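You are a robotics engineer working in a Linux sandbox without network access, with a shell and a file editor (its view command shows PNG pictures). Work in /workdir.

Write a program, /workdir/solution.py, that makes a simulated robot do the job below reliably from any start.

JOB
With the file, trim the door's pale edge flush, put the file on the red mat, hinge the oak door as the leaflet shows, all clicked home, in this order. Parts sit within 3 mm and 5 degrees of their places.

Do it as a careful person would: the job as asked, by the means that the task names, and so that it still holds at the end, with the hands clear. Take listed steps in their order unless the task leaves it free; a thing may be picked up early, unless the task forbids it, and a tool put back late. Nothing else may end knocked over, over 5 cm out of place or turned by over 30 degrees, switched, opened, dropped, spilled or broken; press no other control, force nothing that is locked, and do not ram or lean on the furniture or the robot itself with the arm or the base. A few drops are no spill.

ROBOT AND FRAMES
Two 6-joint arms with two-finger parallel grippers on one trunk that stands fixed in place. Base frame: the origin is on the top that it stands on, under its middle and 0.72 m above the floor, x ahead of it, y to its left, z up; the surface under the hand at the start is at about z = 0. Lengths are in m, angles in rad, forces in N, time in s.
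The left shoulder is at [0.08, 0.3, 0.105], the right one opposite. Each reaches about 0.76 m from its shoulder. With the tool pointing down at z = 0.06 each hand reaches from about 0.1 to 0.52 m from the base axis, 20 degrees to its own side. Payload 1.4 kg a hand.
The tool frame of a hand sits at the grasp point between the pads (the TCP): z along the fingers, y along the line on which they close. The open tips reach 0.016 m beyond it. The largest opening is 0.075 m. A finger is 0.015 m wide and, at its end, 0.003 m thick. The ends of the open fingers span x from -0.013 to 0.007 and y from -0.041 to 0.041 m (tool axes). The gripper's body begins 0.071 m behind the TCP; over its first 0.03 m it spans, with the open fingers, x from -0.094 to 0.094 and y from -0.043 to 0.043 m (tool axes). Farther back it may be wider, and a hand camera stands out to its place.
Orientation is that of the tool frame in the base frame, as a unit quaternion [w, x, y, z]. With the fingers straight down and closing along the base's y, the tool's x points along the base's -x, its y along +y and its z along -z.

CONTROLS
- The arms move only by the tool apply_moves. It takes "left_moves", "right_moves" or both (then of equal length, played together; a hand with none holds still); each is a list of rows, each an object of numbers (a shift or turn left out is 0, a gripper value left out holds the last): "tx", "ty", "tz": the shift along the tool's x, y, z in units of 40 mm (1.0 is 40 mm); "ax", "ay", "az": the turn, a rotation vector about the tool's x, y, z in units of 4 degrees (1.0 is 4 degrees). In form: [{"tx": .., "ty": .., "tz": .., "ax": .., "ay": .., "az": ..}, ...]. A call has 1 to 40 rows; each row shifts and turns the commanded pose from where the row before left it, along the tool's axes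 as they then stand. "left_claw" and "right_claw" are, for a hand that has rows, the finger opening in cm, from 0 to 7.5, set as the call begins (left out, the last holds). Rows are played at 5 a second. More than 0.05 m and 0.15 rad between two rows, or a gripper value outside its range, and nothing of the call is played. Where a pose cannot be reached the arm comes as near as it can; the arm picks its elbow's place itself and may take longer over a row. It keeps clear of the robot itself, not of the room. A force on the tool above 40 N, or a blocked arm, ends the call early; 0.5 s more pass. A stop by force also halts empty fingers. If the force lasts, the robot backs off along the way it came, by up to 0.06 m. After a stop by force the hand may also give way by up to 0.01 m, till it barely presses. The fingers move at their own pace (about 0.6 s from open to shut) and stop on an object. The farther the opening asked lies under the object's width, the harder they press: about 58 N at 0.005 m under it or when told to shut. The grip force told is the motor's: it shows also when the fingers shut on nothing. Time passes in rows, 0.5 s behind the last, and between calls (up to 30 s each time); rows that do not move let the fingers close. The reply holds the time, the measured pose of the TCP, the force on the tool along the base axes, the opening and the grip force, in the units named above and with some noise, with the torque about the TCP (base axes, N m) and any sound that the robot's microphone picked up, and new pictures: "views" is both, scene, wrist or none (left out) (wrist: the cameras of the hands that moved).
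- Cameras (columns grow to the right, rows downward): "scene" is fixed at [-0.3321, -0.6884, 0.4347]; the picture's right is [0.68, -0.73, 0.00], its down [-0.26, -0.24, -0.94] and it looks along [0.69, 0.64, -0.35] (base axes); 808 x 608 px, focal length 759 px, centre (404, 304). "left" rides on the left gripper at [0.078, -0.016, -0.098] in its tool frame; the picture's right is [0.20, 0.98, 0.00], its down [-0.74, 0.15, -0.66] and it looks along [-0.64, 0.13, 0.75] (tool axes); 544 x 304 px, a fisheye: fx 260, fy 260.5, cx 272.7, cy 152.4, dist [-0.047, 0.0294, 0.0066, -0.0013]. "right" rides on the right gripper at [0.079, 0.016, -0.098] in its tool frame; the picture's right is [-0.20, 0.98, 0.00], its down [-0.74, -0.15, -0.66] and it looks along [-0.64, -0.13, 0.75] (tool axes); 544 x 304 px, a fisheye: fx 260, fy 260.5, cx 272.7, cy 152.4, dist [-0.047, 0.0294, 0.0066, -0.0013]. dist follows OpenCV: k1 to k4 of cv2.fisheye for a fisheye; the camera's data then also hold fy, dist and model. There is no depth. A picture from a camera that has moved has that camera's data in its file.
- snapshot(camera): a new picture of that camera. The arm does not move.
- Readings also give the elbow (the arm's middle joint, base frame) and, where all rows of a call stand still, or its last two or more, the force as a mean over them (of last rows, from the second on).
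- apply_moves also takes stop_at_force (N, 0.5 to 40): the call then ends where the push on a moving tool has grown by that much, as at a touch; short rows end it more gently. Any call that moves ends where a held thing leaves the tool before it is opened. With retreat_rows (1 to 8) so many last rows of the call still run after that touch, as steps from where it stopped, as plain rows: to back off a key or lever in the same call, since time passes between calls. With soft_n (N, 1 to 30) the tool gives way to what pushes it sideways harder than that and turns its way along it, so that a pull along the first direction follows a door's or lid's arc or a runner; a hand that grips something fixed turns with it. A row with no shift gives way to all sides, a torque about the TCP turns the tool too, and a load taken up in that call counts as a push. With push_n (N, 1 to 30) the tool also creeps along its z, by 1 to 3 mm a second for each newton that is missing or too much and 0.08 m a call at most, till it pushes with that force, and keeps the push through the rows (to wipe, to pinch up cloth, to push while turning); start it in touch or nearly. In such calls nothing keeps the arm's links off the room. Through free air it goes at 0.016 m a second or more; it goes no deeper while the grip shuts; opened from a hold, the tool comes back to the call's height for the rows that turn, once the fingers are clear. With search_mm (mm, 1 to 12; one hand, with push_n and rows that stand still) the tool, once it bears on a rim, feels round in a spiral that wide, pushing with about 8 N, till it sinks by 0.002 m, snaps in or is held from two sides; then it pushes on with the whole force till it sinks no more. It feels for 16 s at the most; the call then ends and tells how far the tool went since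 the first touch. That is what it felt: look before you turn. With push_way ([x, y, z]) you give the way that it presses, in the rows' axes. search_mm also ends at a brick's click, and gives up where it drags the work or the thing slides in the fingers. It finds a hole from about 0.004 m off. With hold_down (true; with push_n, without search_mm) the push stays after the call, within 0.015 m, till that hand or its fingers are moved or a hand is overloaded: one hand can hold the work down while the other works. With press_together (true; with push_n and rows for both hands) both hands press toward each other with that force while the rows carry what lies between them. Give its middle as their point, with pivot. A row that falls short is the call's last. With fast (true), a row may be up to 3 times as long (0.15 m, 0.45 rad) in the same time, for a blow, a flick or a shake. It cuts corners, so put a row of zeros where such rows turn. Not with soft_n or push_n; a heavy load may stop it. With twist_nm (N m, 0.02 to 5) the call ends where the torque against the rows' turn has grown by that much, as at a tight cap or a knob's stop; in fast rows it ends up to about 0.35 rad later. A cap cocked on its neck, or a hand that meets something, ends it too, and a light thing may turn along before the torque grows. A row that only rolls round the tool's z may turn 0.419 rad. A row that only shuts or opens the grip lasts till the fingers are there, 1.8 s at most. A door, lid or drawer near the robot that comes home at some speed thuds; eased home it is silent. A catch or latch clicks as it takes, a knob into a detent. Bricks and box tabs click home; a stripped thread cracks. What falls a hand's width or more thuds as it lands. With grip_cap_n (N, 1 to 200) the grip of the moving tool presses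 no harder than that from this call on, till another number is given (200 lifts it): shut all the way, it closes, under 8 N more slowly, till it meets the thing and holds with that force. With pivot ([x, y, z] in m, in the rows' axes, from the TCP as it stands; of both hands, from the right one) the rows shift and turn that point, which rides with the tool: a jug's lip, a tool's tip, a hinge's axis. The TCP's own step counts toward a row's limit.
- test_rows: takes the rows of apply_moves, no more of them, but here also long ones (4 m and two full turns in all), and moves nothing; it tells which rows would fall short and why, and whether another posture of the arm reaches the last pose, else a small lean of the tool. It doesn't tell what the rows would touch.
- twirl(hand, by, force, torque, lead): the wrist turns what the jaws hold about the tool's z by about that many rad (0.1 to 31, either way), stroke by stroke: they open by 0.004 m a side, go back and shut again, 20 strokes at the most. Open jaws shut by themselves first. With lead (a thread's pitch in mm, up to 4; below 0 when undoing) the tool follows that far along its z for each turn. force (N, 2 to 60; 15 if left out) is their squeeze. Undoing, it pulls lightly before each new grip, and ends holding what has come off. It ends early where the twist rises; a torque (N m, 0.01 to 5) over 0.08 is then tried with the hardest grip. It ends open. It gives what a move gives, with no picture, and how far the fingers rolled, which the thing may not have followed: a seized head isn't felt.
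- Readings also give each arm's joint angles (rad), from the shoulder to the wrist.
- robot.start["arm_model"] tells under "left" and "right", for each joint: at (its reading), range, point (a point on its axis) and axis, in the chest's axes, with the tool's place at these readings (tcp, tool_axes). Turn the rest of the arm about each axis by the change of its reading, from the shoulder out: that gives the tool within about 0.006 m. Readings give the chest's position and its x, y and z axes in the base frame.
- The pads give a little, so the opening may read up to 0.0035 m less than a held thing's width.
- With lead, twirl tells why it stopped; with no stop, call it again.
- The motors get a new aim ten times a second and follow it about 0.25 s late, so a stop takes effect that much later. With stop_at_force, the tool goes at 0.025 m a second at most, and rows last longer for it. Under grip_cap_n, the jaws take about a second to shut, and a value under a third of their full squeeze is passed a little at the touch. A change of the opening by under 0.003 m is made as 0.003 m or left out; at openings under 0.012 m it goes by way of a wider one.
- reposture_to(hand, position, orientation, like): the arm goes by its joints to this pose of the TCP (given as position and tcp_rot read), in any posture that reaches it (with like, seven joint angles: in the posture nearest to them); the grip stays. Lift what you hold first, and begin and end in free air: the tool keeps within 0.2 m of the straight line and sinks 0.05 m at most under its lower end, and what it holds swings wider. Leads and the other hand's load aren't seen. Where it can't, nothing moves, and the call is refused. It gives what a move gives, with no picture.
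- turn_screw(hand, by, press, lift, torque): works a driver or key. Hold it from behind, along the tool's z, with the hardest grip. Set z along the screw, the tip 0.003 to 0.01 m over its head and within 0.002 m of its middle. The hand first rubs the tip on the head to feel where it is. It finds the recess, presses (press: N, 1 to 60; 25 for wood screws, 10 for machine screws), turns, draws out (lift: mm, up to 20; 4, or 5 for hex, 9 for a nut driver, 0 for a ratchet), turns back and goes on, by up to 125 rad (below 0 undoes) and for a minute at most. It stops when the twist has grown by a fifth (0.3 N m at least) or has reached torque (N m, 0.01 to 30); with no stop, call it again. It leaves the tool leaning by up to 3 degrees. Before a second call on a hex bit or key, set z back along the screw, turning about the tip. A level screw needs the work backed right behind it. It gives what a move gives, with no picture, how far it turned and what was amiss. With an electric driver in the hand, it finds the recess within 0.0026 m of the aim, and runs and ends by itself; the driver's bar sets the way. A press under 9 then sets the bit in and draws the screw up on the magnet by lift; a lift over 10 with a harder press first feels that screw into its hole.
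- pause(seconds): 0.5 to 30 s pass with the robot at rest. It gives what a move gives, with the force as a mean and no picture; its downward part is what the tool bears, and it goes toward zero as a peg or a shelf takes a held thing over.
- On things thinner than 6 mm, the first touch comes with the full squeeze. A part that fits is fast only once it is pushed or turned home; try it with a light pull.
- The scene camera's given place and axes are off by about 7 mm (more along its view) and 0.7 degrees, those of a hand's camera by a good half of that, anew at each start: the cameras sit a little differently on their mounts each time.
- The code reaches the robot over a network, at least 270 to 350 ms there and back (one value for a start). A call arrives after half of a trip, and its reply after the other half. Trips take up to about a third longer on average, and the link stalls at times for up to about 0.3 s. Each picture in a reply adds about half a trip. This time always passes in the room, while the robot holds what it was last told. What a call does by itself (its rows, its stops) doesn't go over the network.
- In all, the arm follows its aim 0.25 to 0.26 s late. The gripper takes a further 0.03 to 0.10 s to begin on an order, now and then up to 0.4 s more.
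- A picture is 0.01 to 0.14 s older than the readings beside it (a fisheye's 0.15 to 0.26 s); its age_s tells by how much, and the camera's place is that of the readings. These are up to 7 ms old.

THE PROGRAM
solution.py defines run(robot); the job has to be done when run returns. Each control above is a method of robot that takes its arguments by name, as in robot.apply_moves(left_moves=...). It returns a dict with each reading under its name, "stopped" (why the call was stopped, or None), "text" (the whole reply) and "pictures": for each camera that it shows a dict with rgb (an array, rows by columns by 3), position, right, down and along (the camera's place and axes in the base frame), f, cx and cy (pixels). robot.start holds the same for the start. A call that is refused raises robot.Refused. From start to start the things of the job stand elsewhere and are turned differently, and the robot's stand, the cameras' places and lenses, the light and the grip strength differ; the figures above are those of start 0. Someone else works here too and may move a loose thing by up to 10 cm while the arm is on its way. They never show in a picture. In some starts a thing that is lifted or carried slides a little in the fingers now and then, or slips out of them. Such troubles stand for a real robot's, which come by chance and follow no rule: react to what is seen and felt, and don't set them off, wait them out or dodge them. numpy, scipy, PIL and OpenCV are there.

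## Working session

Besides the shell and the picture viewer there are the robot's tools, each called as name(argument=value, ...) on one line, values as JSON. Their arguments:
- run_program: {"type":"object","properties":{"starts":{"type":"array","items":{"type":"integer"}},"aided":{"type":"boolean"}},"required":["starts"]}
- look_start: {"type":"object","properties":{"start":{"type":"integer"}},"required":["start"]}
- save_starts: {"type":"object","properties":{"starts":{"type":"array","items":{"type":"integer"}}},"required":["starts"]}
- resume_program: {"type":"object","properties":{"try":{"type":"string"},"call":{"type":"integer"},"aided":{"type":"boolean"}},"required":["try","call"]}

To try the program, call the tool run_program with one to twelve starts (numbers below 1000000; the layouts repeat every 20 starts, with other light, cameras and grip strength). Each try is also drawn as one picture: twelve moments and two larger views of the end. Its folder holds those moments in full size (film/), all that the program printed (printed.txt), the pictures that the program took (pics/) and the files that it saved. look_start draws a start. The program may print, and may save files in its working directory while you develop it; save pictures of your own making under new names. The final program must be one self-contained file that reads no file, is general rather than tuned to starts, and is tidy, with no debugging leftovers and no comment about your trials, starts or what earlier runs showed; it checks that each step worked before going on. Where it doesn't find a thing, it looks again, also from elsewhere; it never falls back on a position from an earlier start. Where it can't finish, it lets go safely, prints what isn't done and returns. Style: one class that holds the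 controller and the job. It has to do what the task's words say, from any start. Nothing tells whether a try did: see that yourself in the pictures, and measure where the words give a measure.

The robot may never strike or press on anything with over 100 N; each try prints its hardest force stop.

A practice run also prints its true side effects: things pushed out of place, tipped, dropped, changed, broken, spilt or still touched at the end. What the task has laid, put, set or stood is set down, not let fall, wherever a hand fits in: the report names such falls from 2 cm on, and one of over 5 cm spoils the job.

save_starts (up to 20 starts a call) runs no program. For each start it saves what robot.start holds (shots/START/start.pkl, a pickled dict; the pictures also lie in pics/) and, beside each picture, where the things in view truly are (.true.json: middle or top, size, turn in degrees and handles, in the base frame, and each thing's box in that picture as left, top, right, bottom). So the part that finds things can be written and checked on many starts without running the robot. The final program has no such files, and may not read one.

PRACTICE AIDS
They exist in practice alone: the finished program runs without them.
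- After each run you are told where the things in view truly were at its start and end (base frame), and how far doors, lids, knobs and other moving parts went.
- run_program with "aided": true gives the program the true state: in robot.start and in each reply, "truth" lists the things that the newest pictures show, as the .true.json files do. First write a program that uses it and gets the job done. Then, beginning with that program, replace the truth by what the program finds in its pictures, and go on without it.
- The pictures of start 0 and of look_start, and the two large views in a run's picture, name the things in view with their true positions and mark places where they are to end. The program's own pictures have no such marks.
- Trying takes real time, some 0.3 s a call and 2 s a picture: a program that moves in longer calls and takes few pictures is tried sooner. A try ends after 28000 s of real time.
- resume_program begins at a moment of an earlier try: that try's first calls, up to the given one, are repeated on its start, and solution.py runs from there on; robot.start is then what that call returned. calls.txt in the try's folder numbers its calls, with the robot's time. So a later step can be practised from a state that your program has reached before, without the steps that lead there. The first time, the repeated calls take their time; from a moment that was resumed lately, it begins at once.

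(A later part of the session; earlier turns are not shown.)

```bash
cd /workdir; cat dev/job.py
```

```text
"""Files the oak door's edge band flush, puts the file back and fits hinges, pins and covers.

All places are in the board's frame: its origin lies on the table under the board's middle,
x points away from the robot and y to its left.
"""
from types import SimpleNamespace as Record

import cv2
import numpy as np
from scipy.spatial.transform import Rotation

HANDS = ("left", "right")
EX, EY, EZ = np.eye(3)

# The job board and what is fixed on it (m).
BOARD_HALF, BOARD_TOP = (0.175, 0.43), 0.018
MAT_Y, MAT_HALF, MAT_TOP = -0.305, (0.17, 0.118), 0.0205
DOOR_X, DOOR_HALF, DOOR_TOP = -0.05, (0.1, 0.15), 0.05
CUP_X, CUP_Y, CUP_RADIUS = 0.0275, 0.085, 0.0176
HOLE_X, HOLE_Y, HOLE_RADIUS = 0.018, 0.024, 0.00255

# The gripper in the tool frame: sections (z, x from, x to, thickness) of a finger, and the
# corner of the fingertips that the hand's camera sees.
FINGER = ((0.016, -0.003, 0.006, 0.003), (-0.005, -0.02, 0.006, 0.008), (-0.043, -0.054, 0.006, 0.027),
          (-0.072, -0.085, 0.006, 0.016))
TIP = np.array([0.006, 0.0, 0.016])
LINK_MASSES = (1.47, 0.98, 0.47, 0.4, 0.6)


def turn(vector):
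    """Rotation matrix of a rotation vector."""
    return cv2.Rodrigues(np.asarray(vector, float))[0]


def turn_vector(matrix):
    return Rotation.from_matrix(matrix).as_rotvec()


def unit(vector):
    vector = np.asarray(vector, float)
    return vector / (np.linalg.norm(vector, axis=-1, keepdims=True) + 1e-12)


def pose(position=(0, 0, 0), rotation=np.eye(3)):
    matrix = np.eye(4)
    matrix[:3, :3], matrix[:3, 3] = rotation, position
    return matrix


def inverse(frame):
    return pose(-frame[:3, :3].T @ frame[:3, 3], frame[:3, :3].T)


def apply(frame, points):
    return np.asarray(points, float) @ frame[:3, :3].T + frame[:3, 3]


def nudged(frame, twist):
    """The frame shifted by twist[:3] and turned about its own origin by twist[3:]."""
    return pose(frame[:3, 3] + twist[:3], turn(twist[3:]) @ frame[:3, :3])


def shifted(frame, shift):
    return pose(frame[:3, 3] + shift, frame[:3, :3])


def twist_between(first, second):
    return np.r_[second[:3, 3] - first[:3, 3], turn_vector(second[:3, :3] @ first[:3, :3].T)]


def squared_up(axes):
    left, _, right = np.linalg.svd(np.asarray(axes, float))
    return left @ right


def tool_pose(position, yaw=0.0, pitch=0.0):
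    """Fingers down, the camera looking along yaw, then leant forward by pitch (degrees)."""
    rotation = turn(EZ * np.radians(yaw)) @ turn(-EY * np.radians(pitch)) @ np.diag([-1.0, 1.0, -1.0])
    return pose(position, rotation)


def make_view(picture, frame=None):
    if frame is None:
        frame = pose(picture["position"], squared_up(np.array([picture[k] for k in ("right", "down", "along")]).T))
    return Record(rgb=picture["rgb"], frame=frame, dist=picture.get("dist"),
                  focal=np.array([picture["f"], picture.get("fy", picture["f"])]),
                  centre=np.array([picture["cx"], picture["cy"]]))


def lens_factor(dist, angle):
    square = angle * angle
    return 1 + square * (dist[0] + square * (dist[1] + square * (dist[2] + square * dist[3])))


def project(view, points, frame=None):
    frame = view.frame if frame is None else frame
    local = (np.asarray(points, float) - frame[:3, 3]) @ frame[:3, :3]
    if view.dist is None:
        return local[..., :2] / np.maximum(local[..., 2:], 1e-3) * view.focal + view.centre
    radius = np.hypot(local[..., 0], local[..., 1]) + 1e-12
    angle = np.minimum(np.arctan2(radius, local[..., 2]), 1.5)
    return local[..., :2] * (angle * lens_factor(view.dist, angle) / radius)[..., None] * view.focal + view.centre


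def sample(image, pixels, border=0, mode=cv2.INTER_LINEAR):
    pixels = np.asarray(pixels, np.float32)
    return cv2.remap(image, pixels[..., 0], pixels[..., 1], mode, borderValue=border)


def plane_grid(xs, ys, height):
    return np.stack(np.broadcast_arrays(xs[:, None], ys[None, :], height), -1)


def redness(rgb):
    """1 on the red mat, 0 on wood and everything else."""
    rgb = rgb.astype(np.float32) + 4
    ratio = (rgb[..., 0] - 2 * rgb[..., 1] + rgb[..., 2]) / rgb.sum(-1)
    return np.clip((ratio - 0.12) / 0.14, 0, 1)


def line(first, second, step):
    """Points and tangents along a straight edge."""
    first, second = np.array(first, float), np.array(second, float)
    count = max(1, int(np.linalg.norm(second - first) / step))
    share = (np.arange(count) + 0.5) / count
    return first + share[:, None] * (second - first), np.tile(unit(second - first), (count, 1))


def ring(middle, radius, count):
    """Points and tangents round a level circle."""
    angle = np.arange(count) * 2 * np.pi / count
    return (np.asarray(middle) + radius * np.c_[np.cos(angle), np.sin(angle), 0 * angle],
            np.c_[-np.sin(angle), np.cos(angle), 0 * angle])


def behind_box(eye, points, low, high):
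    with np.errstate(all="ignore"):
        first, second = (np.array(low) - eye) / (points - eye), (np.array(high) - eye) / (points - eye)
    enter, leave = np.minimum(first, second).max(1), np.maximum(first, second).min(1)
    return (enter < leave) & (enter < 0.985) & (leave > 0)


def board_edges(eye):
    """The edges of door, board and mat that show from eye: points, tangents and which are the door's."""
    near, far, side = DOOR_X - DOOR_HALF[0], DOOR_X + DOOR_HALF[0], DOOR_HALF[1]
    door = [line((far, -side, DOOR_TOP), (far, side, DOOR_TOP), 0.004)]
    for sign in (1, -1):
        door.append(line((near, sign * side, DOOR_TOP), (far, sign * side, DOOR_TOP), 0.004))
        door.append(ring((CUP_X, sign * CUP_Y, DOOR_TOP), CUP_RADIUS, 24))
        door += [ring((HOLE_X, sign * CUP_Y + y, DOOR_TOP), HOLE_RADIUS, 8) for y in (HOLE_Y, -HOLE_Y)]
    x, y = BOARD_HALF
    low = [line((x, -0.18, BOARD_TOP), (x, y, BOARD_TOP), 0.006)]
    if eye[1] < y:
        low.append(line((-x, y, BOARD_TOP), (x, y, BOARD_TOP), 0.006))
    if eye[0] > -x:
        low.append(line((-x, -0.18, BOARD_TOP), (-x, y, BOARD_TOP), 0.006))
    corners = [(a * MAT_HALF[0], MAT_Y + b * MAT_HALF[1], MAT_TOP) for a, b in ((1, 1), (1, -1), (-1, -1), (-1, 1))]
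    low += [line(corners[i - 1], corners[i], 0.006) for i in range(4)]
    points, tangents = (np.vstack(part) for part in zip(*door, *low))
    of_door = points[:, 2] == DOOR_TOP
    shown = of_door | ~behind_box(eye, points, (near - 0.015, -side - 0.015, 0), (far + 0.015, side + 0.015, 0.056))
    return points[shown], tangents[shown], of_door[shown]


def edge_profiles(view, frame, points, tangents, reach):
    """Colour change across each edge point, in half pixels out to reach; zero where the view is blocked."""
    pixels = project(view, points, frame)
    along = unit(project(view, points + tangents * 1e-4, frame) - pixels)
    normals = np.c_[-along[:, 1], along[:, 0]]
    steps = np.arange(-reach - 0.5, reach + 0.75, 0.5)
    spots = pixels[:, None] + steps[None, :, None] * normals[:, None]
    colours = sum(sample(view.smooth, spots + k * along[:, None]) for k in (-1, 0, 1)) / 3
    change = np.linalg.norm(colours[:, 2:] - colours[:, :-2], axis=2)
    change[sample(view.blocked, spots, 1, cv2.INTER_NEAREST)[:, 1:-1] > 0] = 0
    return pixels, normals, steps[1:-1], change


def strongest_edges(steps, change, spread):
    """Offset of the likeliest edge in each profile, and whether there is one."""
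    rows = np.arange(len(change))
    best = (change * np.exp(-0.5 * (steps / np.reshape(spread, (-1, 1))) ** 2)).argmax(1)
    for _ in range(2):
        best = np.clip(best, 1, len(steps) - 2)
        best += np.stack([change[rows, best + k] for k in (-1, 0, 1)], 1).argmax(1) - 1
    best = np.clip(best, 1, len(steps) - 2)
    before, peak, after = (change[rows, best + k] for k in (-1, 0, 1))
    offset = steps[best] + 0.25 * np.clip((before - after) / np.minimum(before - 2 * peak + after, -1e-9), -2, 2)
    return offset, (peak > 2.5) & (before > 0) & (after > 0) & (peak >= before) & (peak >= after)


def camera_slopes(view, frame, points, normals):
    """How far each edge point moves across its edge for a twist of the camera."""
    pixels = project(view, points, frame)
    shift = np.stack([((pixels - project(view, points + 1e-6 * axis, frame)) * normals).sum(1) / 1e-6
                      for axis in np.eye(3)], 1)
    return np.hstack([shift, np.cross(points - frame[:3, 3], shift)])


class DoorJob:
    """The controller of both arms and the job that they do."""

    def __init__(self, robot):
        self.robot = robot
        self.reading = robot.start
        self.random = np.random.default_rng(0)
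        self.board = np.eye(4)
        self.arms = {hand: self.make_arm(hand) for hand in HANDS}

    # ------------------------------------------------------------------ the arms

    def make_arm(self, hand):
        """An arm's nominal chain, with the errors that pictures will tell.

        They are: the shift of its base (3), joint offsets (6), joint sag (4), the camera's turn (3).
        """
        start = self.robot.start
        model, used = start["arm_model"][hand], [0, 1, 3, 4, 5, 6]
        chest = pose(start["chest position"], squared_up(np.array(start["chest axes"]).T))
        spread = np.r_[0.02, 0.02, 0.002, [0.03, 0.02, 0.05, 0.03, 0.03, 0.02], [0.003, 0.01, 0.01, 0.02], [0.007] * 3]
        return Record(used=used, at=np.array(model["at"])[used], limits=np.array(model["range"])[used],
                      points=apply(chest, np.array(model["point"])[used]),
                      axes=unit(np.array(model["axis"])[used]) @ chest[:3, :3].T,
                      tool=chest @ pose(model["tcp"], squared_up(np.array(model["tool_axes"]).T)),
                      mount=inverse(self.read_pose(hand)) @ make_view(start["pictures"][hand]).frame,
                      errors=np.zeros(16), doubt=np.diag(spread ** 2), local=np.eye(4), tips=[], sighted=False)

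    def read_pose(self, hand):
        w, x, y, z = self.reading[hand + "_tcp_rot"]
        return pose(self.reading[hand + "_position"], Rotation.from_quat([x, y, z, w]).as_matrix())

    def read_joints(self, hand):
        """The joint angles, sharpened by the tool's pose, which is told more finely."""
        arm = self.arms[hand]
        joints = np.array(self.reading[hand + "_joint angles"])[arm.used]
        tool, points, axes = self.chain(arm, joints)
        slopes = np.vstack([np.cross(axes, tool[:3, 3] - points).T / 1e-4, axes.T / 1e-3, np.eye(6) / 1e-3])
        miss = twist_between(tool, self.read_pose(hand)) / np.repeat([1e-4, 1e-3], 3)
        return joints + np.linalg.lstsq(slopes, np.r_[miss, np.zeros(6)], rcond=None)[0]

    def opening(self, hand):
        return self.reading[hand + "_grip_width"]

    @staticmethod
    def chain(arm, joints):
        """The tool's pose and the joints' points and axes in the base frame."""
        rotation, shift, points, axes = np.eye(3), np.zeros(3), np.empty((6, 3)), np.empty((6, 3))
        for i in range(6):
            points[i], axes[i] = rotation @ arm.points[i] + shift, rotation @ arm.axes[i]
            rotation = rotation @ turn(arm.axes[i] * (joints[i] - arm.at[i]))
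            shift = points[i] - rotation @ arm.points[i]
        return pose(shift, rotation) @ arm.tool, points, axes

    def loads(self, arm, joints):
        """Gravity's torque on each joint."""
        tool, points, axes = self.chain(arm, joints)
        middles = np.vstack([(points[1:4] + points[2:5]) / 2, points[4], points[5] + 0.02 * tool[:3, 2]])
        moments = np.cumsum((middles * np.c_[list(LINK_MASSES)])[::-1], 0)[::-1]
        levers = moments - np.cumsum(LINK_MASSES[::-1])[::-1, None] * points[1:]
        return np.r_[0, -9.81 * (axes[1:, 0] * levers[:, 1] - axes[1:, 1] * levers[:, 0])]

    def true_chain(self, hand, joints):
        """Like chain, but with the arm's errors, in the board's frame."""
        arm = self.arms[hand]
        bent = joints + arm.errors[3:9] + np.r_[0, arm.errors[9:13], 0] * self.loads(arm, joints)
        tool, points, axes = self.chain(arm, bent)
        frame = shifted(inverse(self.board), arm.errors[:3])
        return frame @ tool, apply(frame, points), axes @ frame[:3, :3].T

    def tool(self, hand):
        """Where the tool truly is: the arm's model, and what the last picture added to it."""
        return self.true_chain(hand, self.read_joints(hand))[0] @ self.arms[hand].local

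    def mount(self, hand):
        arm = self.arms[hand]
        return pose(TIP, turn(arm.errors[13:])) @ pose(-TIP) @ arm.mount

    def solve(self, hand, target, joints=None):
        """The joint readings that bring the tool to target, or None."""
        arm = self.arms[hand]
        target = target @ inverse(arm.local)
        if joints is None:
            in_base = self.board @ target
            way = in_base[:2, 3] - arm.points[0, :2]
            bearing = np.arctan2(way[1], way[0])
            yaw = np.arctan2(-in_base[0, 1], in_base[1, 1])
            roll = (bearing - yaw + np.pi) % (2 * np.pi) - np.pi
            joints = np.array([bearing * arm.axes[0, 2], 0.3, 1.6, 1.1, 1.57, -roll * arm.axes[5, 2]])
            joints = np.clip(joints, *arm.limits.T)
        weights = np.repeat([1, 0.2], 3)
        for _ in range(25):
            tool, points, axes = self.true_chain(hand, joints)
            miss = twist_between(tool, target) * weights
            if np.linalg.norm(miss) < 5e-5:
                return joints
            slopes = np.vstack([np.cross(axes, tool[:3, 3] - points).T, axes.T]) * weights[:, None]
            step = np.linalg.solve(slopes.T @ slopes + 2e-5 * np.eye(6), slopes.T @ miss)
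            joints = np.clip(joints + step * min(1, 0.5 / np.abs(step).max()), *arm.limits.T)
        return None

    def slack(self, hand, joints):
        """The angle left to the nearest joint limit, or to a stretched elbow."""
        limits = self.arms[hand].limits
        return min(np.minimum(joints - limits[:, 0], limits[:, 1] - joints).min(), joints[2] - 0.3)

    # ------------------------------------------------------------------ moves

    def rows_along(self, hand, path, step, begin=None):
        """Rows that take the tool through the joint readings of path, from begin or from where it is."""
        rows, here = [], self.read_pose(hand) if begin is None else self.chain(self.arms[hand], begin)[0]
        for joints in path:
            there = self.chain(self.arms[hand], joints)[0]
            twist = twist_between(here, there)
            count = int(np.ceil(max(np.linalg.norm(twist[:3]) / step, np.linalg.norm(twist[3:]) / 0.14, 1e-6)))
            for i in range(count):
                axes = nudged(here, twist * i / count)[:3, :3].T
                values = np.r_[axes @ twist[:3] / 0.04, np.degrees(axes @ twist[3:]) / 4] / count
                rows.append(dict(zip(("tx", "ty", "tz", "ax", "ay", "az"), values.tolist())))
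            here = there
        return rows

    def play(self, hand, rows, claw=None, picture=False, **options):
        """Plays rows, in as many calls as they need; tells whether all of them ran."""
        if claw is not None:
            options[hand + "_claw"] = float(np.clip(claw * 100, 0, 7.5))
        for first in range(0, len(rows), 40):
            views = "wrist" if picture and first + 40 >= len(rows) else "none"
            self.reading = self.robot.apply_moves(**{hand + "_moves": rows[first:first + 40]}, views=views, **options)
            if self.reading["stopped"] or "out of reach" in self.reading["text"]:
                return False
        return True

    def move(self, hand, *targets, step=0.03, rest=0, **options):
        """Straight moves from target to target."""
        path = [self.read_joints(hand)]
        for target in targets:
            path.append(self.solve(hand, target, path[-1]))
            if path[-1] is None:
                return False
        return self.play(hand, self.rows_along(hand, path[1:], step) + [{}] * rest, **options)

    def swing(self, hand, *stations, rest=0, **options):
        """A move by the joints, through the joint readings of stations."""
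        path, here = [], self.read_joints(hand)
        for there in stations:
            count = int(np.ceil(max(np.abs(there - here).max() / 0.09, 1)))
            path += list(np.linspace(here, there, count + 1)[1:])
            here = there
        return self.play(hand, self.rows_along(hand, path, 0.045) + [{}] * rest, **options)

    def settle(self, hand, target, within=0.0005, tries=5):
        """Works the tool to target against the joints' friction; tells by how much it misses."""
        for attempt in range(tries + 1):
            miss = twist_between(self.tool(hand), target)
            off = max(np.linalg.norm(miss[:3]), 0.04 * np.linalg.norm(miss[3:]))
            if off < within or attempt == tries or not self.move(hand, target):
                return off

    # ------------------------------------------------------------------ seeing where the hands are

    def find_board(self, views):
        """Lays the mat's outline over the red that the views show; tells whether it fits."""
        step, best = 0.004, (0, None)
        xs, ys = np.arange(0.0, 0.64, step), np.arange(-0.7, 0.25, step)
        size = np.round(np.array(MAT_HALF) * 2 / step).astype(int)
        outline = np.pad(np.ones(size, np.float32), 8, constant_values=-3)
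        for yaw in np.radians(np.arange(-20, 21, 2)):
            grid = plane_grid(xs, ys, MAT_TOP) @ turn(EZ * yaw).T
            red = np.max([sample(redness(view.rgb), project(view, grid)) for view in views], 0)
            scores = cv2.GaussianBlur(cv2.matchTemplate(red, outline, cv2.TM_CCORR), (0, 0), 2)
            if scores.max() > best[0]:
                row, column = np.unravel_index(scores.argmax(), scores.shape) + (np.array(outline.shape) - 1) / 2
                middle = np.array([xs[0] + row * step, ys[0] + column * step - MAT_Y, 0])
                best = (scores.max(), pose(turn(EZ * yaw) @ middle, turn(EZ * yaw)))
        if best[0] < 0.15 * size.prod():
            return False
        self.board = best[1]
        return True

    def gripper_mask(self, view, tool, opening):
        """Where the picture shows the gripper itself or lies outside the lens."""
        rows, columns = np.indices(view.rgb.shape[:2])
        mask = (np.hypot(columns - view.centre[0], rows - view.centre[1]) > 268).astype(np.uint8)
        mask[:2] = mask[-2:] = 1
        hulls = [[(x, y, -0.072) for x in (-0.09, 0.008) for y in np.linspace(-0.05, 0.05, 7)]]
        for sign in (1, -1):
            sections = [[(x, sign * (opening / 2 + y), z) for x in (back, front) for y in (0, thick)]
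                        for z, back, front, thick in FINGER]
            hulls += [first + second for first, second in zip(sections, sections[1:])]
        for hull in hulls:
            self.fill_hull(mask, view, apply(tool, hull))
        return mask

    @staticmethod
    def fill_hull(mask, view, points):
        outline = cv2.convexHull(np.round(project(view, points) * 16).astype(np.int32))
        cv2.fillConvexPoly(mask, outline, 1, shift=4)

    @staticmethod
    def find_tip(view, guess):
        """The pixel at the very end of a dark finger, if it stands out from what is behind it."""
        corner, zoom = np.round(guess).astype(int) - 24, 4
        patch = view.rgb[corner[1]:corner[1] + 48, corner[0]:corner[0] + 48].astype(np.float32)
        patch = cv2.resize(patch, None, fx=zoom, fy=zoom, interpolation=cv2.INTER_CUBIC)
        root = patch[-12:].reshape(-1, 3)
        finger = np.median(root[root[:, 0] <= np.percentile(root[:, 0], 20)], 0)
        behind = np.median(patch[:30].reshape(-1, 3), 0) - finger
        if np.linalg.norm(behind) < 40:
            return None
        dark = ((patch - finger) @ behind / (behind @ behind) < 0.5).astype(np.uint8)
        _, labels, stats, _ = cv2.connectedComponentsWithStats(dark)
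        if len(stats) < 2:
            return None
        rows, columns = np.nonzero(labels == 1 + stats[1:, cv2.CC_STAT_AREA].argmax())
        end = rows < rows.min() + 5
        if rows.min() < 8 or np.ptp(columns[end]) > 36:
            return None
        return (np.array([columns[end].mean(), rows.min()]) + 0.5) / zoom - 0.5 + corner

    def calibrate_mount(self, hand, picture):
        """Places the camera on the hand by where it sees the open fingertips."""
        arm = self.arms[hand]
        view = make_view(picture, arm.mount)
        tips = TIP + np.outer((1, -1), EY) * (self.opening(hand) / 2 + 0.0015)
        found = [self.find_tip(view, pixel) for pixel in project(view, tips)]
        if any(pixel is None for pixel in found):
            return
        frame = arm.mount
        for _ in range(4):
            miss = (project(view, tips, frame) - found).ravel()
            slopes = np.stack([(project(view, tips, shifted(frame, 1e-6 * axis)) - found).ravel() - miss
                               for axis in np.eye(3)], 1) / 1e-6
            frame = shifted(frame, -np.linalg.lstsq(slopes, miss, rcond=None)[0])
        if np.abs(miss).max() < 1.5 and np.linalg.norm(frame[:3, 3] - arm.mount[:3, 3]) < 0.02:
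            arm.tips.append(frame[:3, 3])
            arm.mount = pose(np.median(arm.tips, 0), frame[:3, :3])

    def fit_board(self, view, doubt, twist, reaches):
        """Moves the camera until the board's edges lie on those of the picture.

        Returns the camera's twist, its remaining doubt and the share of edge points that agree.
        """
        stiffness = np.linalg.inv(doubt)
        for reach in reaches:
            frame = nudged(view.frame, twist)
            points, tangents, of_door = board_edges(frame[:3, 3])
            pixels, normals, steps, change = edge_profiles(view, frame, points, tangents, reach + 1)
            offsets, found = strongest_edges(steps, change, reach)
            in_sight = change[:, len(steps) // 2] > 0
            slopes, begun = camera_slopes(view, frame, points, normals), twist
            for _ in range(5):
                miss = slopes @ (twist - begun) - offsets
                weights = (found & in_sight) * np.where(of_door, 4.0, 2.0) / (1 + (5 * miss / reach) ** 2) ** 2
                normal = slopes.T @ (slopes * weights[:, None]) + stiffness
                twist = twist - np.linalg.solve(normal, slopes.T @ (weights * miss) + stiffness @ twist)
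        agree = (found & in_sight & (np.abs(miss) < 0.7)).sum() / max(in_sight.sum(), 20)
        return twist, np.linalg.inv(normal), agree

    def rough_twists(self, view, doubt):
        """A few camera twists that lay the board's edges near strong edges of the picture."""
        points, tangents, _ = board_edges(view.frame[:3, 3])
        _, normals, steps, change = edge_profiles(view, view.frame, points, tangents, 60)
        slopes, root = camera_slopes(view, view.frame, points, normals), np.linalg.cholesky(doubt)
        strength = (change ** 2 / (change ** 2 + 8 ** 2)).astype(np.float32)
        draws = self.random.normal(size=(3000, 6))
        for blur, scatter in ((10, 0.3), (6, 0.15), (4, 0.07), (2, 0.03)):
            blurred = cv2.GaussianBlur(strength, (6 * blur + 1, 1), blur)
            columns = np.clip((draws @ root.T @ slopes.T - steps[0]) * 2, 0, len(steps) - 1).astype(int)
            scores = blurred[np.arange(len(points)), columns].sum(1) - 0.3 * (draws ** 2).sum(1)
            best = draws[np.argsort(-scores)[:40]]
            draws = np.repeat(best, 40, 0) + scatter * self.random.normal(size=(1600, 6))
        return best[::10] @ root.T

    def look(self, hand):
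        """A picture from the hand, with the camera placed by the board's edges; the arm learns from it."""
        picture = (self.reading.get("pictures") or {}).get(hand)
        if picture is None:
            picture = self.robot.snapshot(camera=hand)["pictures"][hand]
        self.reading = dict(self.reading, pictures=None)
        arm, joints = self.arms[hand], self.read_joints(hand)
        if len(arm.tips) < 5 and self.opening(hand) > 0.07:
            self.calibrate_mount(hand, picture)
        tool, points, axes = self.true_chain(hand, joints)
        view = make_view(picture, tool @ self.mount(hand))
        view.hand, view.smooth = hand, cv2.GaussianBlur(view.rgb.astype(np.float32), (0, 0), 0.7)
        view.gripper = self.gripper_mask(view, tool, self.opening(hand))
        view.blocked = cv2.dilate(self.hidden(view, tool), np.ones((9, 9), np.uint8))

        eye = view.frame[:3, 3]
        by_joint = np.vstack([np.cross(axes, eye - points).T, axes.T])
        by_mount = np.vstack([np.cross(tool[:3, :3].T, eye - apply(tool, TIP)).T, tool[:3, :3]])
        slopes = np.hstack([np.eye(6)[:, :3], by_joint, (by_joint * self.loads(arm, joints))[:, 1:5], by_mount])
        doubt = slopes @ arm.doubt @ slopes.T + by_joint @ by_joint.T * 0.002 ** 2 + np.diag([4e-4] * 3 + [1e-3] * 3) ** 2
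        if np.trace(doubt[:3, :3]) > 0.004 ** 2:
            fits = [self.fit_board(view, doubt, twist, (9, 6, 4, 3, 2.5)) for twist in self.rough_twists(view, doubt)]
            twist, left, view.agree = max(fits, key=lambda fit: fit[2])
        else:
            twist, left, view.agree = self.fit_board(view, doubt, np.zeros(6), (7, 4, 3, 2.5))
        view.twist, view.doubt = twist, doubt
        if view.agree > (0.35 if arm.sighted else 0.6):
            gain = arm.doubt @ slopes.T @ np.linalg.inv(doubt)
            arm.errors = arm.errors + gain @ twist
            arm.doubt = arm.doubt - gain @ (doubt - left) @ gain.T
            arm.sighted, view.frame, view.doubt = True, nudged(view.frame, twist), left
        view.tool = view.frame @ inverse(self.mount(hand))
        arm.local = inverse(self.true_chain(hand, joints)[0]) @ view.tool
        return view

    def hidden(self, view, tool):
        return view.gripper.copy()

    def get_bearings(self):
        """Finds the board, and lets each arm learn its errors from a few looks at it."""
        start = self.robot.start
        views = [make_view(start["pictures"][camera]) for camera in ("scene", "right")]
        self.move("right", tool_pose((0.3, -0.3, 0.22), 0, 15), rest=2, picture=True)
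        views.append(make_view(self.reading["pictures"]["right"]))
        if not self.find_board(views):
            return False
        for hand, side in (("right", -1), ("left", 1)):
            for x, y, z, yaw, pitch in ((-0.05, 0.13, 0.2, -15, 15), (-0.1, 0.13, 0.13, -70, 10), (-0.03, 0.12, 0.12, 20, 20),
                                        (-0.08, 0.25, 0.13, 0, 0)):
                joints = self.solve(hand, tool_pose((x, side * y, z), side * yaw, pitch))
                if joints is not None:
                    self.swing(hand, joints, rest=2, picture=True)
                    self.look(hand)
            self.park(hand)
        return all(arm.sighted for arm in self.arms.values())

    def park(self, hand):
        side = 1 if hand == "left" else -1
        self.swing(hand, self.solve(hand, inverse(self.board) @ tool_pose((0.26, side * 0.42, 0.18), side * 20, 5)))
```

```bash
cd /workdir; cat dev/exp.py; cat solution.py; cat dev/util.py
```

```text
import os, time, glob
from util import *
class Spy:
    """counts calls, keeps replies"""
    def __init__(s,robot,n=0): s.r=robot; s.start=robot.start; s.Refused=robot.Refused; s.n=n; s.job=None; s.last=robot.start
    def __getattr__(s,name):
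        f=getattr(s.r,name)
        def g(**k):
            o=f(**k); s.n+=1; s.last=o
            with open('log.pkl','ab') as F: pickle.dump((s.n,name,k,{a:b for a,b in o.items() if a!='pictures'}),F)
            if 'truth' in o and o.get('pictures'): s.truth=o['truth']
            return o
        return g
class Exp(DoorJob):
    def __init__(s,robot,resume=None):
        if resume:
            s.__dict__.update(load(resume)); n=s.robot; s.robot=Spy(robot,n[0]); s.robot.start=n[1]; s.nv=1000
        else:
            super().__init__(Spy(robot)); s.nv=0
            s.num=int(os.getcwd().split('start')[1].split('_')[0]); s.origin=true_board(s.num)
    def checkpoint(s,name):
        d=dict(s.__dict__); d['robot']=(s.robot.n,s.robot.start); pickle.dump(d,open(f'ck_{name}.pkl','wb')); print('checkpoint',name,'call',s.robot.n)
    def look(s,hand,*a,**k):
        v=super().look(hand,*a,**k); s.nv+=1
        d=Record(**{k:x for k,x in vars(v).items() if k not in('smooth',)}); d.truth=getattr(s.robot,'truth',None); d.origin=s.origin; d.opening=s.opening(hand); d.call=s.robot.n
        pickle.dump(d,open(f'v{s.nv:03d}.pkl','wb'))
        return v
    def shot(s,hand,T,tag='',**k):
        q=s.solve(hand,T)
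        if q is None: print('unreachable',tag); return
        s.swing(hand,q,rest=2,picture=True,**k); v=s.look(hand); print('view',s.nv,tag,round(v.agree,2),(v.twist[:3]*1e3).round(1)); return v
    def things(s,name):
        return [(np.round((np.array(t['centre'])-s.origin)*1e3).astype(int).tolist(),t['yaw'],t['tilt']) for t in s.robot.truth if name in t['name'] and 'leaf' not in t['name']]
    def tell(s,hand,tag,T=None):
        o=s.reading; t=s.tool(hand)
        txt=[l[:160] for l in o['text'].split('\n') if not l.startswith(('left_','right_','chest','time','left joints','right joints','stops so far','stopped in')) or 'click' in l]
        print(s.robot.n,tag,(t[:3,3]*1e3).round(1) if T is None else ('miss',(twist_between(T,t)*[1e3,1e3,1e3,57.3,57.3,57.3]).round(1).tolist()),'F',o.get(hand+'_mean force',o[hand+'_force']),'w',o[hand+'_grip_width'],o[hand+'_gripper_force'],(o['stopped'] or '')[:100],*txt)
    def down(s,h): return (s.tool(h)[:3,:3].T@-EZ).tolist()
    def take(s,h,G,open_,tag):
        s.shot(h,shifted(G,(0,0,.03)),'pre',claw=open_); s.move(h,G,rest=1); s.settle(h,G,.0006,4)
        s.play(h,[{}]*5,claw=0); s.tell(h,tag+' shut',G); T=s.tool(h)
        s.move(h,shifted(G,(0,0,.035)),rest=2,picture=True); s.look(h); return T
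    def push(s,h,f,G,name,n=8,**k):
        s.play(h,[{}]*n,push_n=f,push_way=s.down(h),picture=True,**k); s.tell(h,f'push {f} {k}',G); s.look(h); print('   v',s.nv,s.near(name))
    def near(s,name):
        t=s.tool('left')[:3,3]*1e3; L=s.things(name)
        return min(L,key=lambda a:np.linalg.norm(np.array(a[0])-t)) if L else None
    def ease(s,h):
        for k in range(3):
            s.play(h,[{}]*10,push_n=1,push_way=s.down(h))
            if s.reading[h+'_mean force'][2]<3.5: break
import sys; sys.path.insert(0,'/workdir/dev')
from exp import *
def run(robot):
    j=Exp(robot); j.get_bearings(); j.checkpoint('cal')
    h='left'; pitch={26:0,46:25,66:12}[j.num]; rng=np.random.default_rng(j.num)
    def do(name,src,dst,grip,open_,high,forces,trials):
        G=tool_pose(np.add(src,grip),0,pitch)@pose(-TIP)
        T=j.take(h,G,open_,name)
        D=shifted(T,np.subtract(dst,src))
        j.move(h,shifted(T,(0,0,.07)),shifted(D,(0,0,.04)),shifted(D,(0,0,high+.006)),rest=2,picture=True); j.look(h)
        for k in range(trials):
            off=rng.normal(size=2)*.0008*(k>0)
            j.settle(h,shifted(D,(*off,high+.002)),.0007,3); j.play(h,[{}],picture=True); j.look(h); j.tell(h,f'over {j.near(name)}',D)
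            t0=j.reading['time']; j.play(h,[{}]*5,push_n=4,push_way=j.down(h),search_mm=3,picture=True); j.look(h); j.tell(h,f'  search {j.reading["time"]-t0:.0f}s v{j.nv} {j.near(name)}',D)
            if j.tool(h)[2,3]<D[2,3]+high-.002 and (k>=trials-2 or name=='hinge'): break
            if k<trials-1: j.ease(h); j.move(h,shifted(j.tool(h),(0,0,high+.002)))
        else: return False
        for f in forces:
            j.push(h,f,D,name,10)
            if 'click' in j.reading['text']: print(j.reading['text'][-400:]); break
        j.ease(h)
        j.play(h,[{}]*3,claw=open_); j.move(h,shifted(j.tool(h),(0,0,.03)),rest=2,picture=True); j.look(h); print('   end v',j.nv,j.near(name))
        j.checkpoint(name); j.move(h,shifted(D,(0,0,.06))); return True
    if do('hinge',(-.12,.235,.018),(CUP_X,CUP_Y,.05),(.011,0,.01),.03,.011,(6,),3):
      if do('pin',(0,.21,.018),(HOLE_X,CUP_Y+HOLE_Y,.053),(-.004,0,.002),.022,.012,(8,14,20,28),6):
        do('cover',(.075,.235,.018),(CUP_X+.04,CUP_Y,.072),(-.004,0,.002),.035,.006,(8,14,20),4)
import pickle, cv2, numpy as np
from job import *
np.set_printoptions(linewidth=200,suppress=True,precision=2)
def save(f,im): cv2.imwrite('/workdir/pics/'+f,np.ascontiguousarray(im[...,::-1] if im.ndim==3 else im))
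def grid(ims,cols):
    h=max(i.shape[0] for i in ims); w=max(i.shape[1] for i in ims); r=(len(ims)+cols-1)//cols
    M=np.zeros((h*r,w*cols,3),np.uint8)
    for k,i in enumerate(ims): M[k//cols*h:k//cols*h+i.shape[0],k%cols*w:k%cols*w+i.shape[1]]=i if i.ndim==3 else i[...,None]
    return M
def load(f): return pickle.load(open(f,'rb'))
def start(s): return load(f'/workdir/shots/{s}/start.pkl')
def true_board(s):
    import json
    return np.array([t for t in json.load(open(f'/workdir/shots/{s%20}/pics/000_scene.true.json'))['things'] if 'board' in t['name']][0]['centre'][:2]+[0])
def big(view,scale=1,gamma=1):
    return cv2.resize((255*(view.rgb/255.)**gamma).astype(np.uint8),None,fx=scale,fy=scale,interpolation=cv2.INTER_CUBIC)
def dots(im,view,P,scale=1,col=(0,255,0),r=1):
    for u in (project(view,P)+.5)*scale-.5:
        if abs(u).max()<1e4: cv2.circle(im,tuple(np.round(u*8).astype(int).tolist()),int(r*8),col,-1,cv2.LINE_AA,3)
    return im
def lines(im,view,Ls,scale=1,col=(0,255,0)):
    for L in Ls:
        uv=(project(view,L)+0.5)*scale-0.5
        cv2.polylines(im,[np.round(np.clip(uv,-5000,5000)*8).astype(np.int32)],False,col,1,cv2.LINE_AA,3)
    return im
def outline(im,mask,scale=1,col=(0,255,255)):
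    m=cv2.resize(mask.astype(np.uint8),None,fx=scale,fy=scale,interpolation=cv2.INTER_NEAREST)
    cv2.drawContours(im,cv2.findContours(m,cv2.RETR_LIST,cv2.CHAIN_APPROX_NONE)[0],-1,col,1); return im
def offline(s):
    j=DoorJob(Record(start=start(s))); j.board=pose(true_board(s)); return j
def calls(d):
    out=[]
    with open(d+'/log.pkl','rb') as F:
        while True:
            try: out.append(pickle.load(F))
            except EOFError: return out
```

```bash
cd /workdir; cat dev/sv.py dev/cv.py dev/cam.py | head -90; cat runs/015_start46/printed.txt | cut -c1-260 | tail -60; ls runs/015_start46
```

```text
"""sv.py out cols scale run:n,n,n ..."""
import sys,glob; from util import *
out,cols,scale=sys.argv[1],int(sys.argv[2]),float(sys.argv[3]); ims=[]
for a in sys.argv[4:]:
    r,ns=a.split(':'); d=glob.glob(f'/workdir/runs/{r}*')[0]
    for n in ns.split(','):
        im=big(load(f'{d}/v{int(n):03d}.pkl'),scale,.8)[::-1,::-1].copy(); cv2.putText(im,f'{r}:{n}',(4,14),0,.45,(0,255,0)); ims.append(im)
save(out,grid(ims,cols))
"""cv.py out cols zoom r0 r1 c0 c1 run:n,n : crops of views"""
import sys,glob; from util import *
out,cols,z,r0,r1,c0,c1=sys.argv[1],*map(int,sys.argv[2:8]); ims=[]
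for a in sys.argv[8:]:
    r,ns=a.split(':'); d=glob.glob(f'/workdir/runs/{r}*')[0]
    for n in ns.split(','):
        im=big(load(f'{d}/v{int(n):03d}.pkl'),z,.75)[z*r0:z*r1,z*c0:z*c1][::-1,::-1].copy(); cv2.putText(im,f'{r}:{n}',(4,14),0,.5,(0,255,0)); ims.append(im)
save(out,grid(ims,cols))
import numpy as np, cv2, pickle
from kin import *
class Cam:
    def __init__(s,pic):
        s.rgb=pic['rgb']; s.p=np.array(pic['position'],float)
        U,_,V=np.linalg.svd(np.array([pic['right'],pic['down'],pic['along']],float).T); s.R=U@V
        s.f=np.array([pic['f'],pic.get('fy',pic['f'])]); s.c=np.array([pic['cx'],pic['cy']],float)
        s.k=np.array(pic['dist']) if 'dist' in pic else None
    def moved(s,p,R):
        import copy; c=copy.copy(s); c.p=p; c.R=R; return c
    def proj(s,P):
        X=(np.asarray(P,float)-s.p)@s.R
        if s.k is None: return X[...,:2]/X[...,2:]*s.f+s.c
        r=np.hypot(X[...,0],X[...,1])+1e-12; t=np.arctan2(r,X[...,2]); t=np.minimum(t,1.5); t2=t*t
        d=t*(1+t2*(s.k[0]+t2*(s.k[1]+t2*(s.k[2]+t2*s.k[3]))))
        return X[...,:2]*(d/r)[...,None]*s.f+s.c
    def ray(s,uv):
        m=(np.asarray(uv,float)-s.c)/s.f
        if s.k is None:
            X=np.concatenate([m,np.ones_like(m[...,:1])],-1); X/=np.linalg.norm(X,axis=-1,keepdims=True)
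        else:
            d=np.linalg.norm(m,axis=-1)+1e-12; t=d.copy()
            for _ in range(8):
                t2=t*t; t=d/(1+t2*(s.k[0]+t2*(s.k[1]+t2*(s.k[2]+t2*s.k[3]))))
            X=np.concatenate([m*(np.sin(t)/d)[...,None],np.cos(t)[...,None]],-1)
        return X@s.R.T
    def plane(s,uv,z):
        d=s.ray(uv); return s.p+d*((z-s.p[2])/d[...,2])[...,None]
    def ortho(s,x0,x1,y0,y1,z,res=0.001,interp=cv2.INTER_CUBIC):
        xs=np.arange(x1,x0,-res); ys=np.arange(y1,y0,-res)
        P=np.stack(np.broadcast_arrays(xs[:,None],ys[None,:],z),-1)
        uv=s.proj(P).astype(np.float32)
        return cv2.remap(s.rgb,uv[...,0],uv[...,1],interp)
def save(f,im): cv2.imwrite('/workdir/pics/'+f,np.ascontiguousarray(im[...,::-1] if im.ndim==3 else im))
def grid(ims,cols):
    h=max(i.shape[0] for i in ims); w=max(i.shape[1] for i in ims); r=(len(ims)+cols-1)//cols
    M=np.zeros((h*r,w*cols,3),np.uint8)
    for k,i in enumerate(ims): M[k//cols*h:k//cols*h+i.shape[0],k%cols*w:k%cols*w+i.shape[1]]=i if i.ndim==3 else i[...,None]
    return M
def draw(cam,lines,scale=1,col=(0,255,0),im=None):
    if im is None: im=cv2.resize(cam.rgb,None,fx=scale,fy=scale,interpolation=cv2.INTER_CUBIC)
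    for L in lines:
        uv=(cam.proj(L)+0.5)*scale-0.5
        cv2.polylines(im,[np.round(np.clip(uv,-5000,5000)*8).astype(np.int32)],False,col,1,cv2.LINE_AA,3)
    return im
def rect(c,sx,sy,z,n=30):
    cs=np.array([[-1,-1],[1,-1],[1,1],[-1,1],[-1,-1]])*[sx/2,sy/2]+c[:2]
    P=np.vstack([np.linspace(cs[i],cs[i+1],n) for i in range(4)]); return np.c_[P,np.full(len(P),z)]
def circ(c,r,z,n=40):
    a=np.linspace(0,2*np.pi,n); return np.c_[c[0]+r*np.cos(a),c[1]+r*np.sin(a),np.full(n,z)]
checkpoint cal call 11
view 9 pre 0.87 [0.1 0.1 0.3]
18 hinge shut ('miss', [-0.2, 0.2, -0.9, 0.2, -0.0, -0.2]) F [-0.04, -0.16, -0.13] w 0.0155 50.9 
24 over ([54, 87, 67], -90.0, 0) ('miss', [-0.1, 1.0, 11.3, 0.2, 0.1, 0.1]) F [-0.41, 0.25, -1.13] w 0.0155 51.1 
25   search 3s v13 ([54, 85, 56], -90.0, 0) ('miss', [0.0, -0.8, -0.1, 0.2, 0.2, -0.1]) F [-0.48, 0.47, 1.6] w 0.0155 50.8 stopped in row 5 (left hand): it sank and bears again, or is held from two sides; the commanded pose the left tool went since the first t
26 push 6 {} ('miss', [0.1, -1.1, -0.5, 0.1, 0.1, -0.1]) F [-0.68, 0.11, 4.8] w 0.0155 50.7 
   v 14 ([54, 85, 55], -90.0, 0)
   end v 15 ([54, 85, 56], -90.0, 0)
checkpoint hinge call 29
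view 16 pre 0.68 [ 0.6 -0.6 -0.2]
37 pin shut ('miss', [-0.1, 0.2, -0.7, -0.1, 0.2, 0.2]) F [-0.45, 0.01, 0.09] w 0.0112 51.1 
43 over ([18, 110, 64], -90.0, 1) ('miss', [-1.0, 0.8, 12.0, 0.2, -0.0, 0.1]) F [-0.63, 0.2, -0.15] w 0.0112 51.3 
44   search 18s v20 ([21, 109, 64], -89.0, 3) ('miss', [1.2, -0.7, 11.6, -0.7, -3.0, 0.9]) F [-0.76, 0.17, 4.57] w 0.0109 51.2  the left tool went since the first touch: [0.0003, -0.0003, -0.0003]
49 over ([17, 106, 65], -91.0, 1) ('miss', [-2.3, -3.4, 13.2, 0.0, 0.3, -0.6]) F [-0.61, -0.12, 0.07] w 0.0109 50.8 
50   search 18s v22 ([22, 104, 64], -90.0, 3) ('miss', [1.3, -5.7, 11.7, -1.4, -3.1, 0.4]) F [-0.71, 0.03, 4.44] w 0.0109 50.7  the left tool went since the first touch: [0.0002, -0.0003, -0.0003]
56 over ([19, 107, 66], -90.0, 1) ('miss', [-0.1, -2.1, 13.9, -0.0, 0.2, -0.1]) F [-0.81, 0.64, -0.36] w 0.0109 51.2 
57   search 18s v24 ([24, 105, 64], -90.0, 4) ('miss', [3.4, -4.1, 11.5, -0.9, -3.7, 0.2]) F [-0.62, 0.14, 4.56] w 0.0109 51.5  the left tool went since the first touch: [0.0001, -0.0003, -0.0004]
63 over ([18, 107, 68], -91.0, 1) ('miss', [-0.8, -2.6, 15.6, -0.2, -0.0, -0.9]) F [0.12, -0.22, 0.34] w 0.0109 50.8 
64   search 18s v26 ([18, 109, 58], -91.0, 0) ('miss', [-1.1, -0.6, 5.5, 0.2, -0.9, -1.3]) F [-1.18, 0.73, 4.55] w 0.0109 51.6  the left tool went since the first touch: [-0.0002, 0.0, -0.0039]
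70 over ([17, 109, 64], -90.0, 1) ('miss', [-0.8, -0.2, 11.8, -0.1, 0.7, 0.2]) F [1.1, -0.66, -4.72] w 0.0109 51.1 
71   search 18s v28 ([18, 109, 57], -89.0, 1) ('miss', [-1.2, -0.7, 5.3, 0.0, 0.2, 0.3]) F [-2.26, 0.87, 4.12] w 0.0109 50.9  the left tool went since the first touch: [0.0002, -0.0003, -0.0009]
72 push 8 {} ('miss', [-1.2, -0.9, 4.9, 0.2, 0.1, 0.2]) F [-3.25, 1.89, 7.83] w 0.0109 50.9 
   v 29 ([18, 109, 57], -89.0, 1)
73 push 14 {} ('miss', [-0.9, -0.7, 3.7, 0.0, -0.4, 0.4]) F [-4.77, 2.34, 12.65] w 0.0109 50.6 
   v 30 ([18, 109, 56], -89.0, 1)
74 push 20 {} ('miss', [-1.1, -1.3, -0.6, 0.0, -0.9, 0.2]) F [-6.77, 2.98, 17.57] w 0.0109 51.1  heard: snap
   v 31 ([18, 109, 52], -90.0, 0)
75 push 28 {} ('miss', [-1.6, -0.2, -4.5, 0.0, -1.7, -0.0]) F [-9.96, 4.16, 25.01] w 0.0109 50.6 
   v 32 ([18, 109, 52], -90.0, 0)
   end v 33 ([18, 109, 52], -90.0, 1)
checkpoint pin call 79
view 34 pre 0.82 [ 0.4 -0.5  0.3]
86 cover shut ('miss', [0.6, -0.9, -0.5, 0.1, 0.2, -0.0]) F [-1.47, 0.32, 0.62] w 0.0158 51.1 
92 over ([69, 85, 80], -90.0, 2) ('miss', [-0.4, 0.5, 6.4, 0.1, 0.1, 0.0]) F [-1.06, 0.8, -0.49] w 0.0158 50.7 
93   search 18s v38 ([72, 84, 78], -90.0, 4) ('miss', [0.7, -1.1, 5.3, 0.4, -3.3, -0.2]) F [-0.47, 0.45, 4.48] w 0.0158 51.5  the left tool went since the first touch: [0.0, -0.0001, -0.0008]
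99 over ([69, 83, 79], -91.0, 2) ('miss', [-0.2, -1.1, 5.3, -0.2, 0.7, -0.3]) F [-0.66, -0.04, -0.25] w 0.0158 50.9 
100   search 18s v40 ([70, 83, 79], -90.0, 3) ('miss', [-0.3, -2.2, 5.7, -0.5, -2.5, -0.0]) F [-0.43, 0.21, 4.52] w 0.0158 51.0  the left tool went since the first touch: [0.0001, -0.0002, -0.0001]
106 over ([70, 79, 79], -91.0, 2) ('miss', [0.6, -4.6, 5.8, -0.3, 0.4, -0.6]) F [0.13, 0.4, 0.27] w 0.0158 51.2 
107   search 18s v42 ([71, 79, 79], -90.0, 4) ('miss', [-0.5, -5.4, 5.7, -0.6, -3.7, 0.0]) F [-0.22, 0.04, 4.37] w 0.0158 51.3  the left tool went since the first touch: [0.0, -0.0002, 0.0]
113 over ([69, 83, 79], -90.0, 1) ('miss', [0.3, -0.9, 5.8, 0.1, 0.4, -0.1]) F [0.39, -0.28, 0.28] w 0.0158 50.5 
114   search 18s v44 ([71, 83, 79], -90.0, 5) ('miss', [-0.6, -2.1, 5.8, -1.2, -4.3, -0.3]) F [0.02, -0.08, 4.38] w 0.0158 50.5  the left tool went since the first touch: [0.0, -0.0002, 0.0001]
calls.txt
ck_cal.pkl
ck_hinge.pkl
ck_pin.pkl
film
film.png
log.pkl
pics
printed.txt
solution.py
v001.pkl
v002.pkl
v003.pkl
v004.pkl
v005.pkl
v006.pkl
v007.pkl
v008.pkl
v009.pkl
v010.pkl
v011.pkl
v012.pkl
v013.pkl
v014.pkl
v015.pkl
v016.pkl
v017.pkl
v018.pkl
v019.pkl
v020.pkl
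v021.pkl
v022.pkl
v023.pkl
v024.pkl
v025.pkl
v026.pkl
v027.pkl
v028.pkl
v029.pkl
v030.pkl
v031.pkl
v032.pkl
v033.pkl
v034.pkl
v035.pkl
v036.pkl
v037.pkl
v038.pkl
v039.pkl
v040.pkl
v041.pkl
v042.pkl
v043.pkl
v044.pkl
```

View /workdir/start0/pics/000_scene.png

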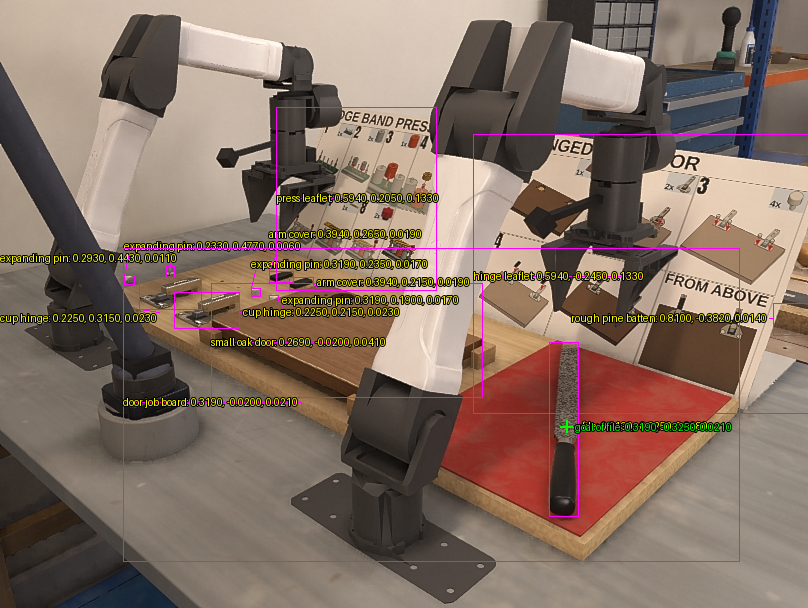

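```bash
cd /workdir/dev; python sv.py a.png 2 1.6 015_start46:9,12,16,19,34,37
```

```text
(no output)
```

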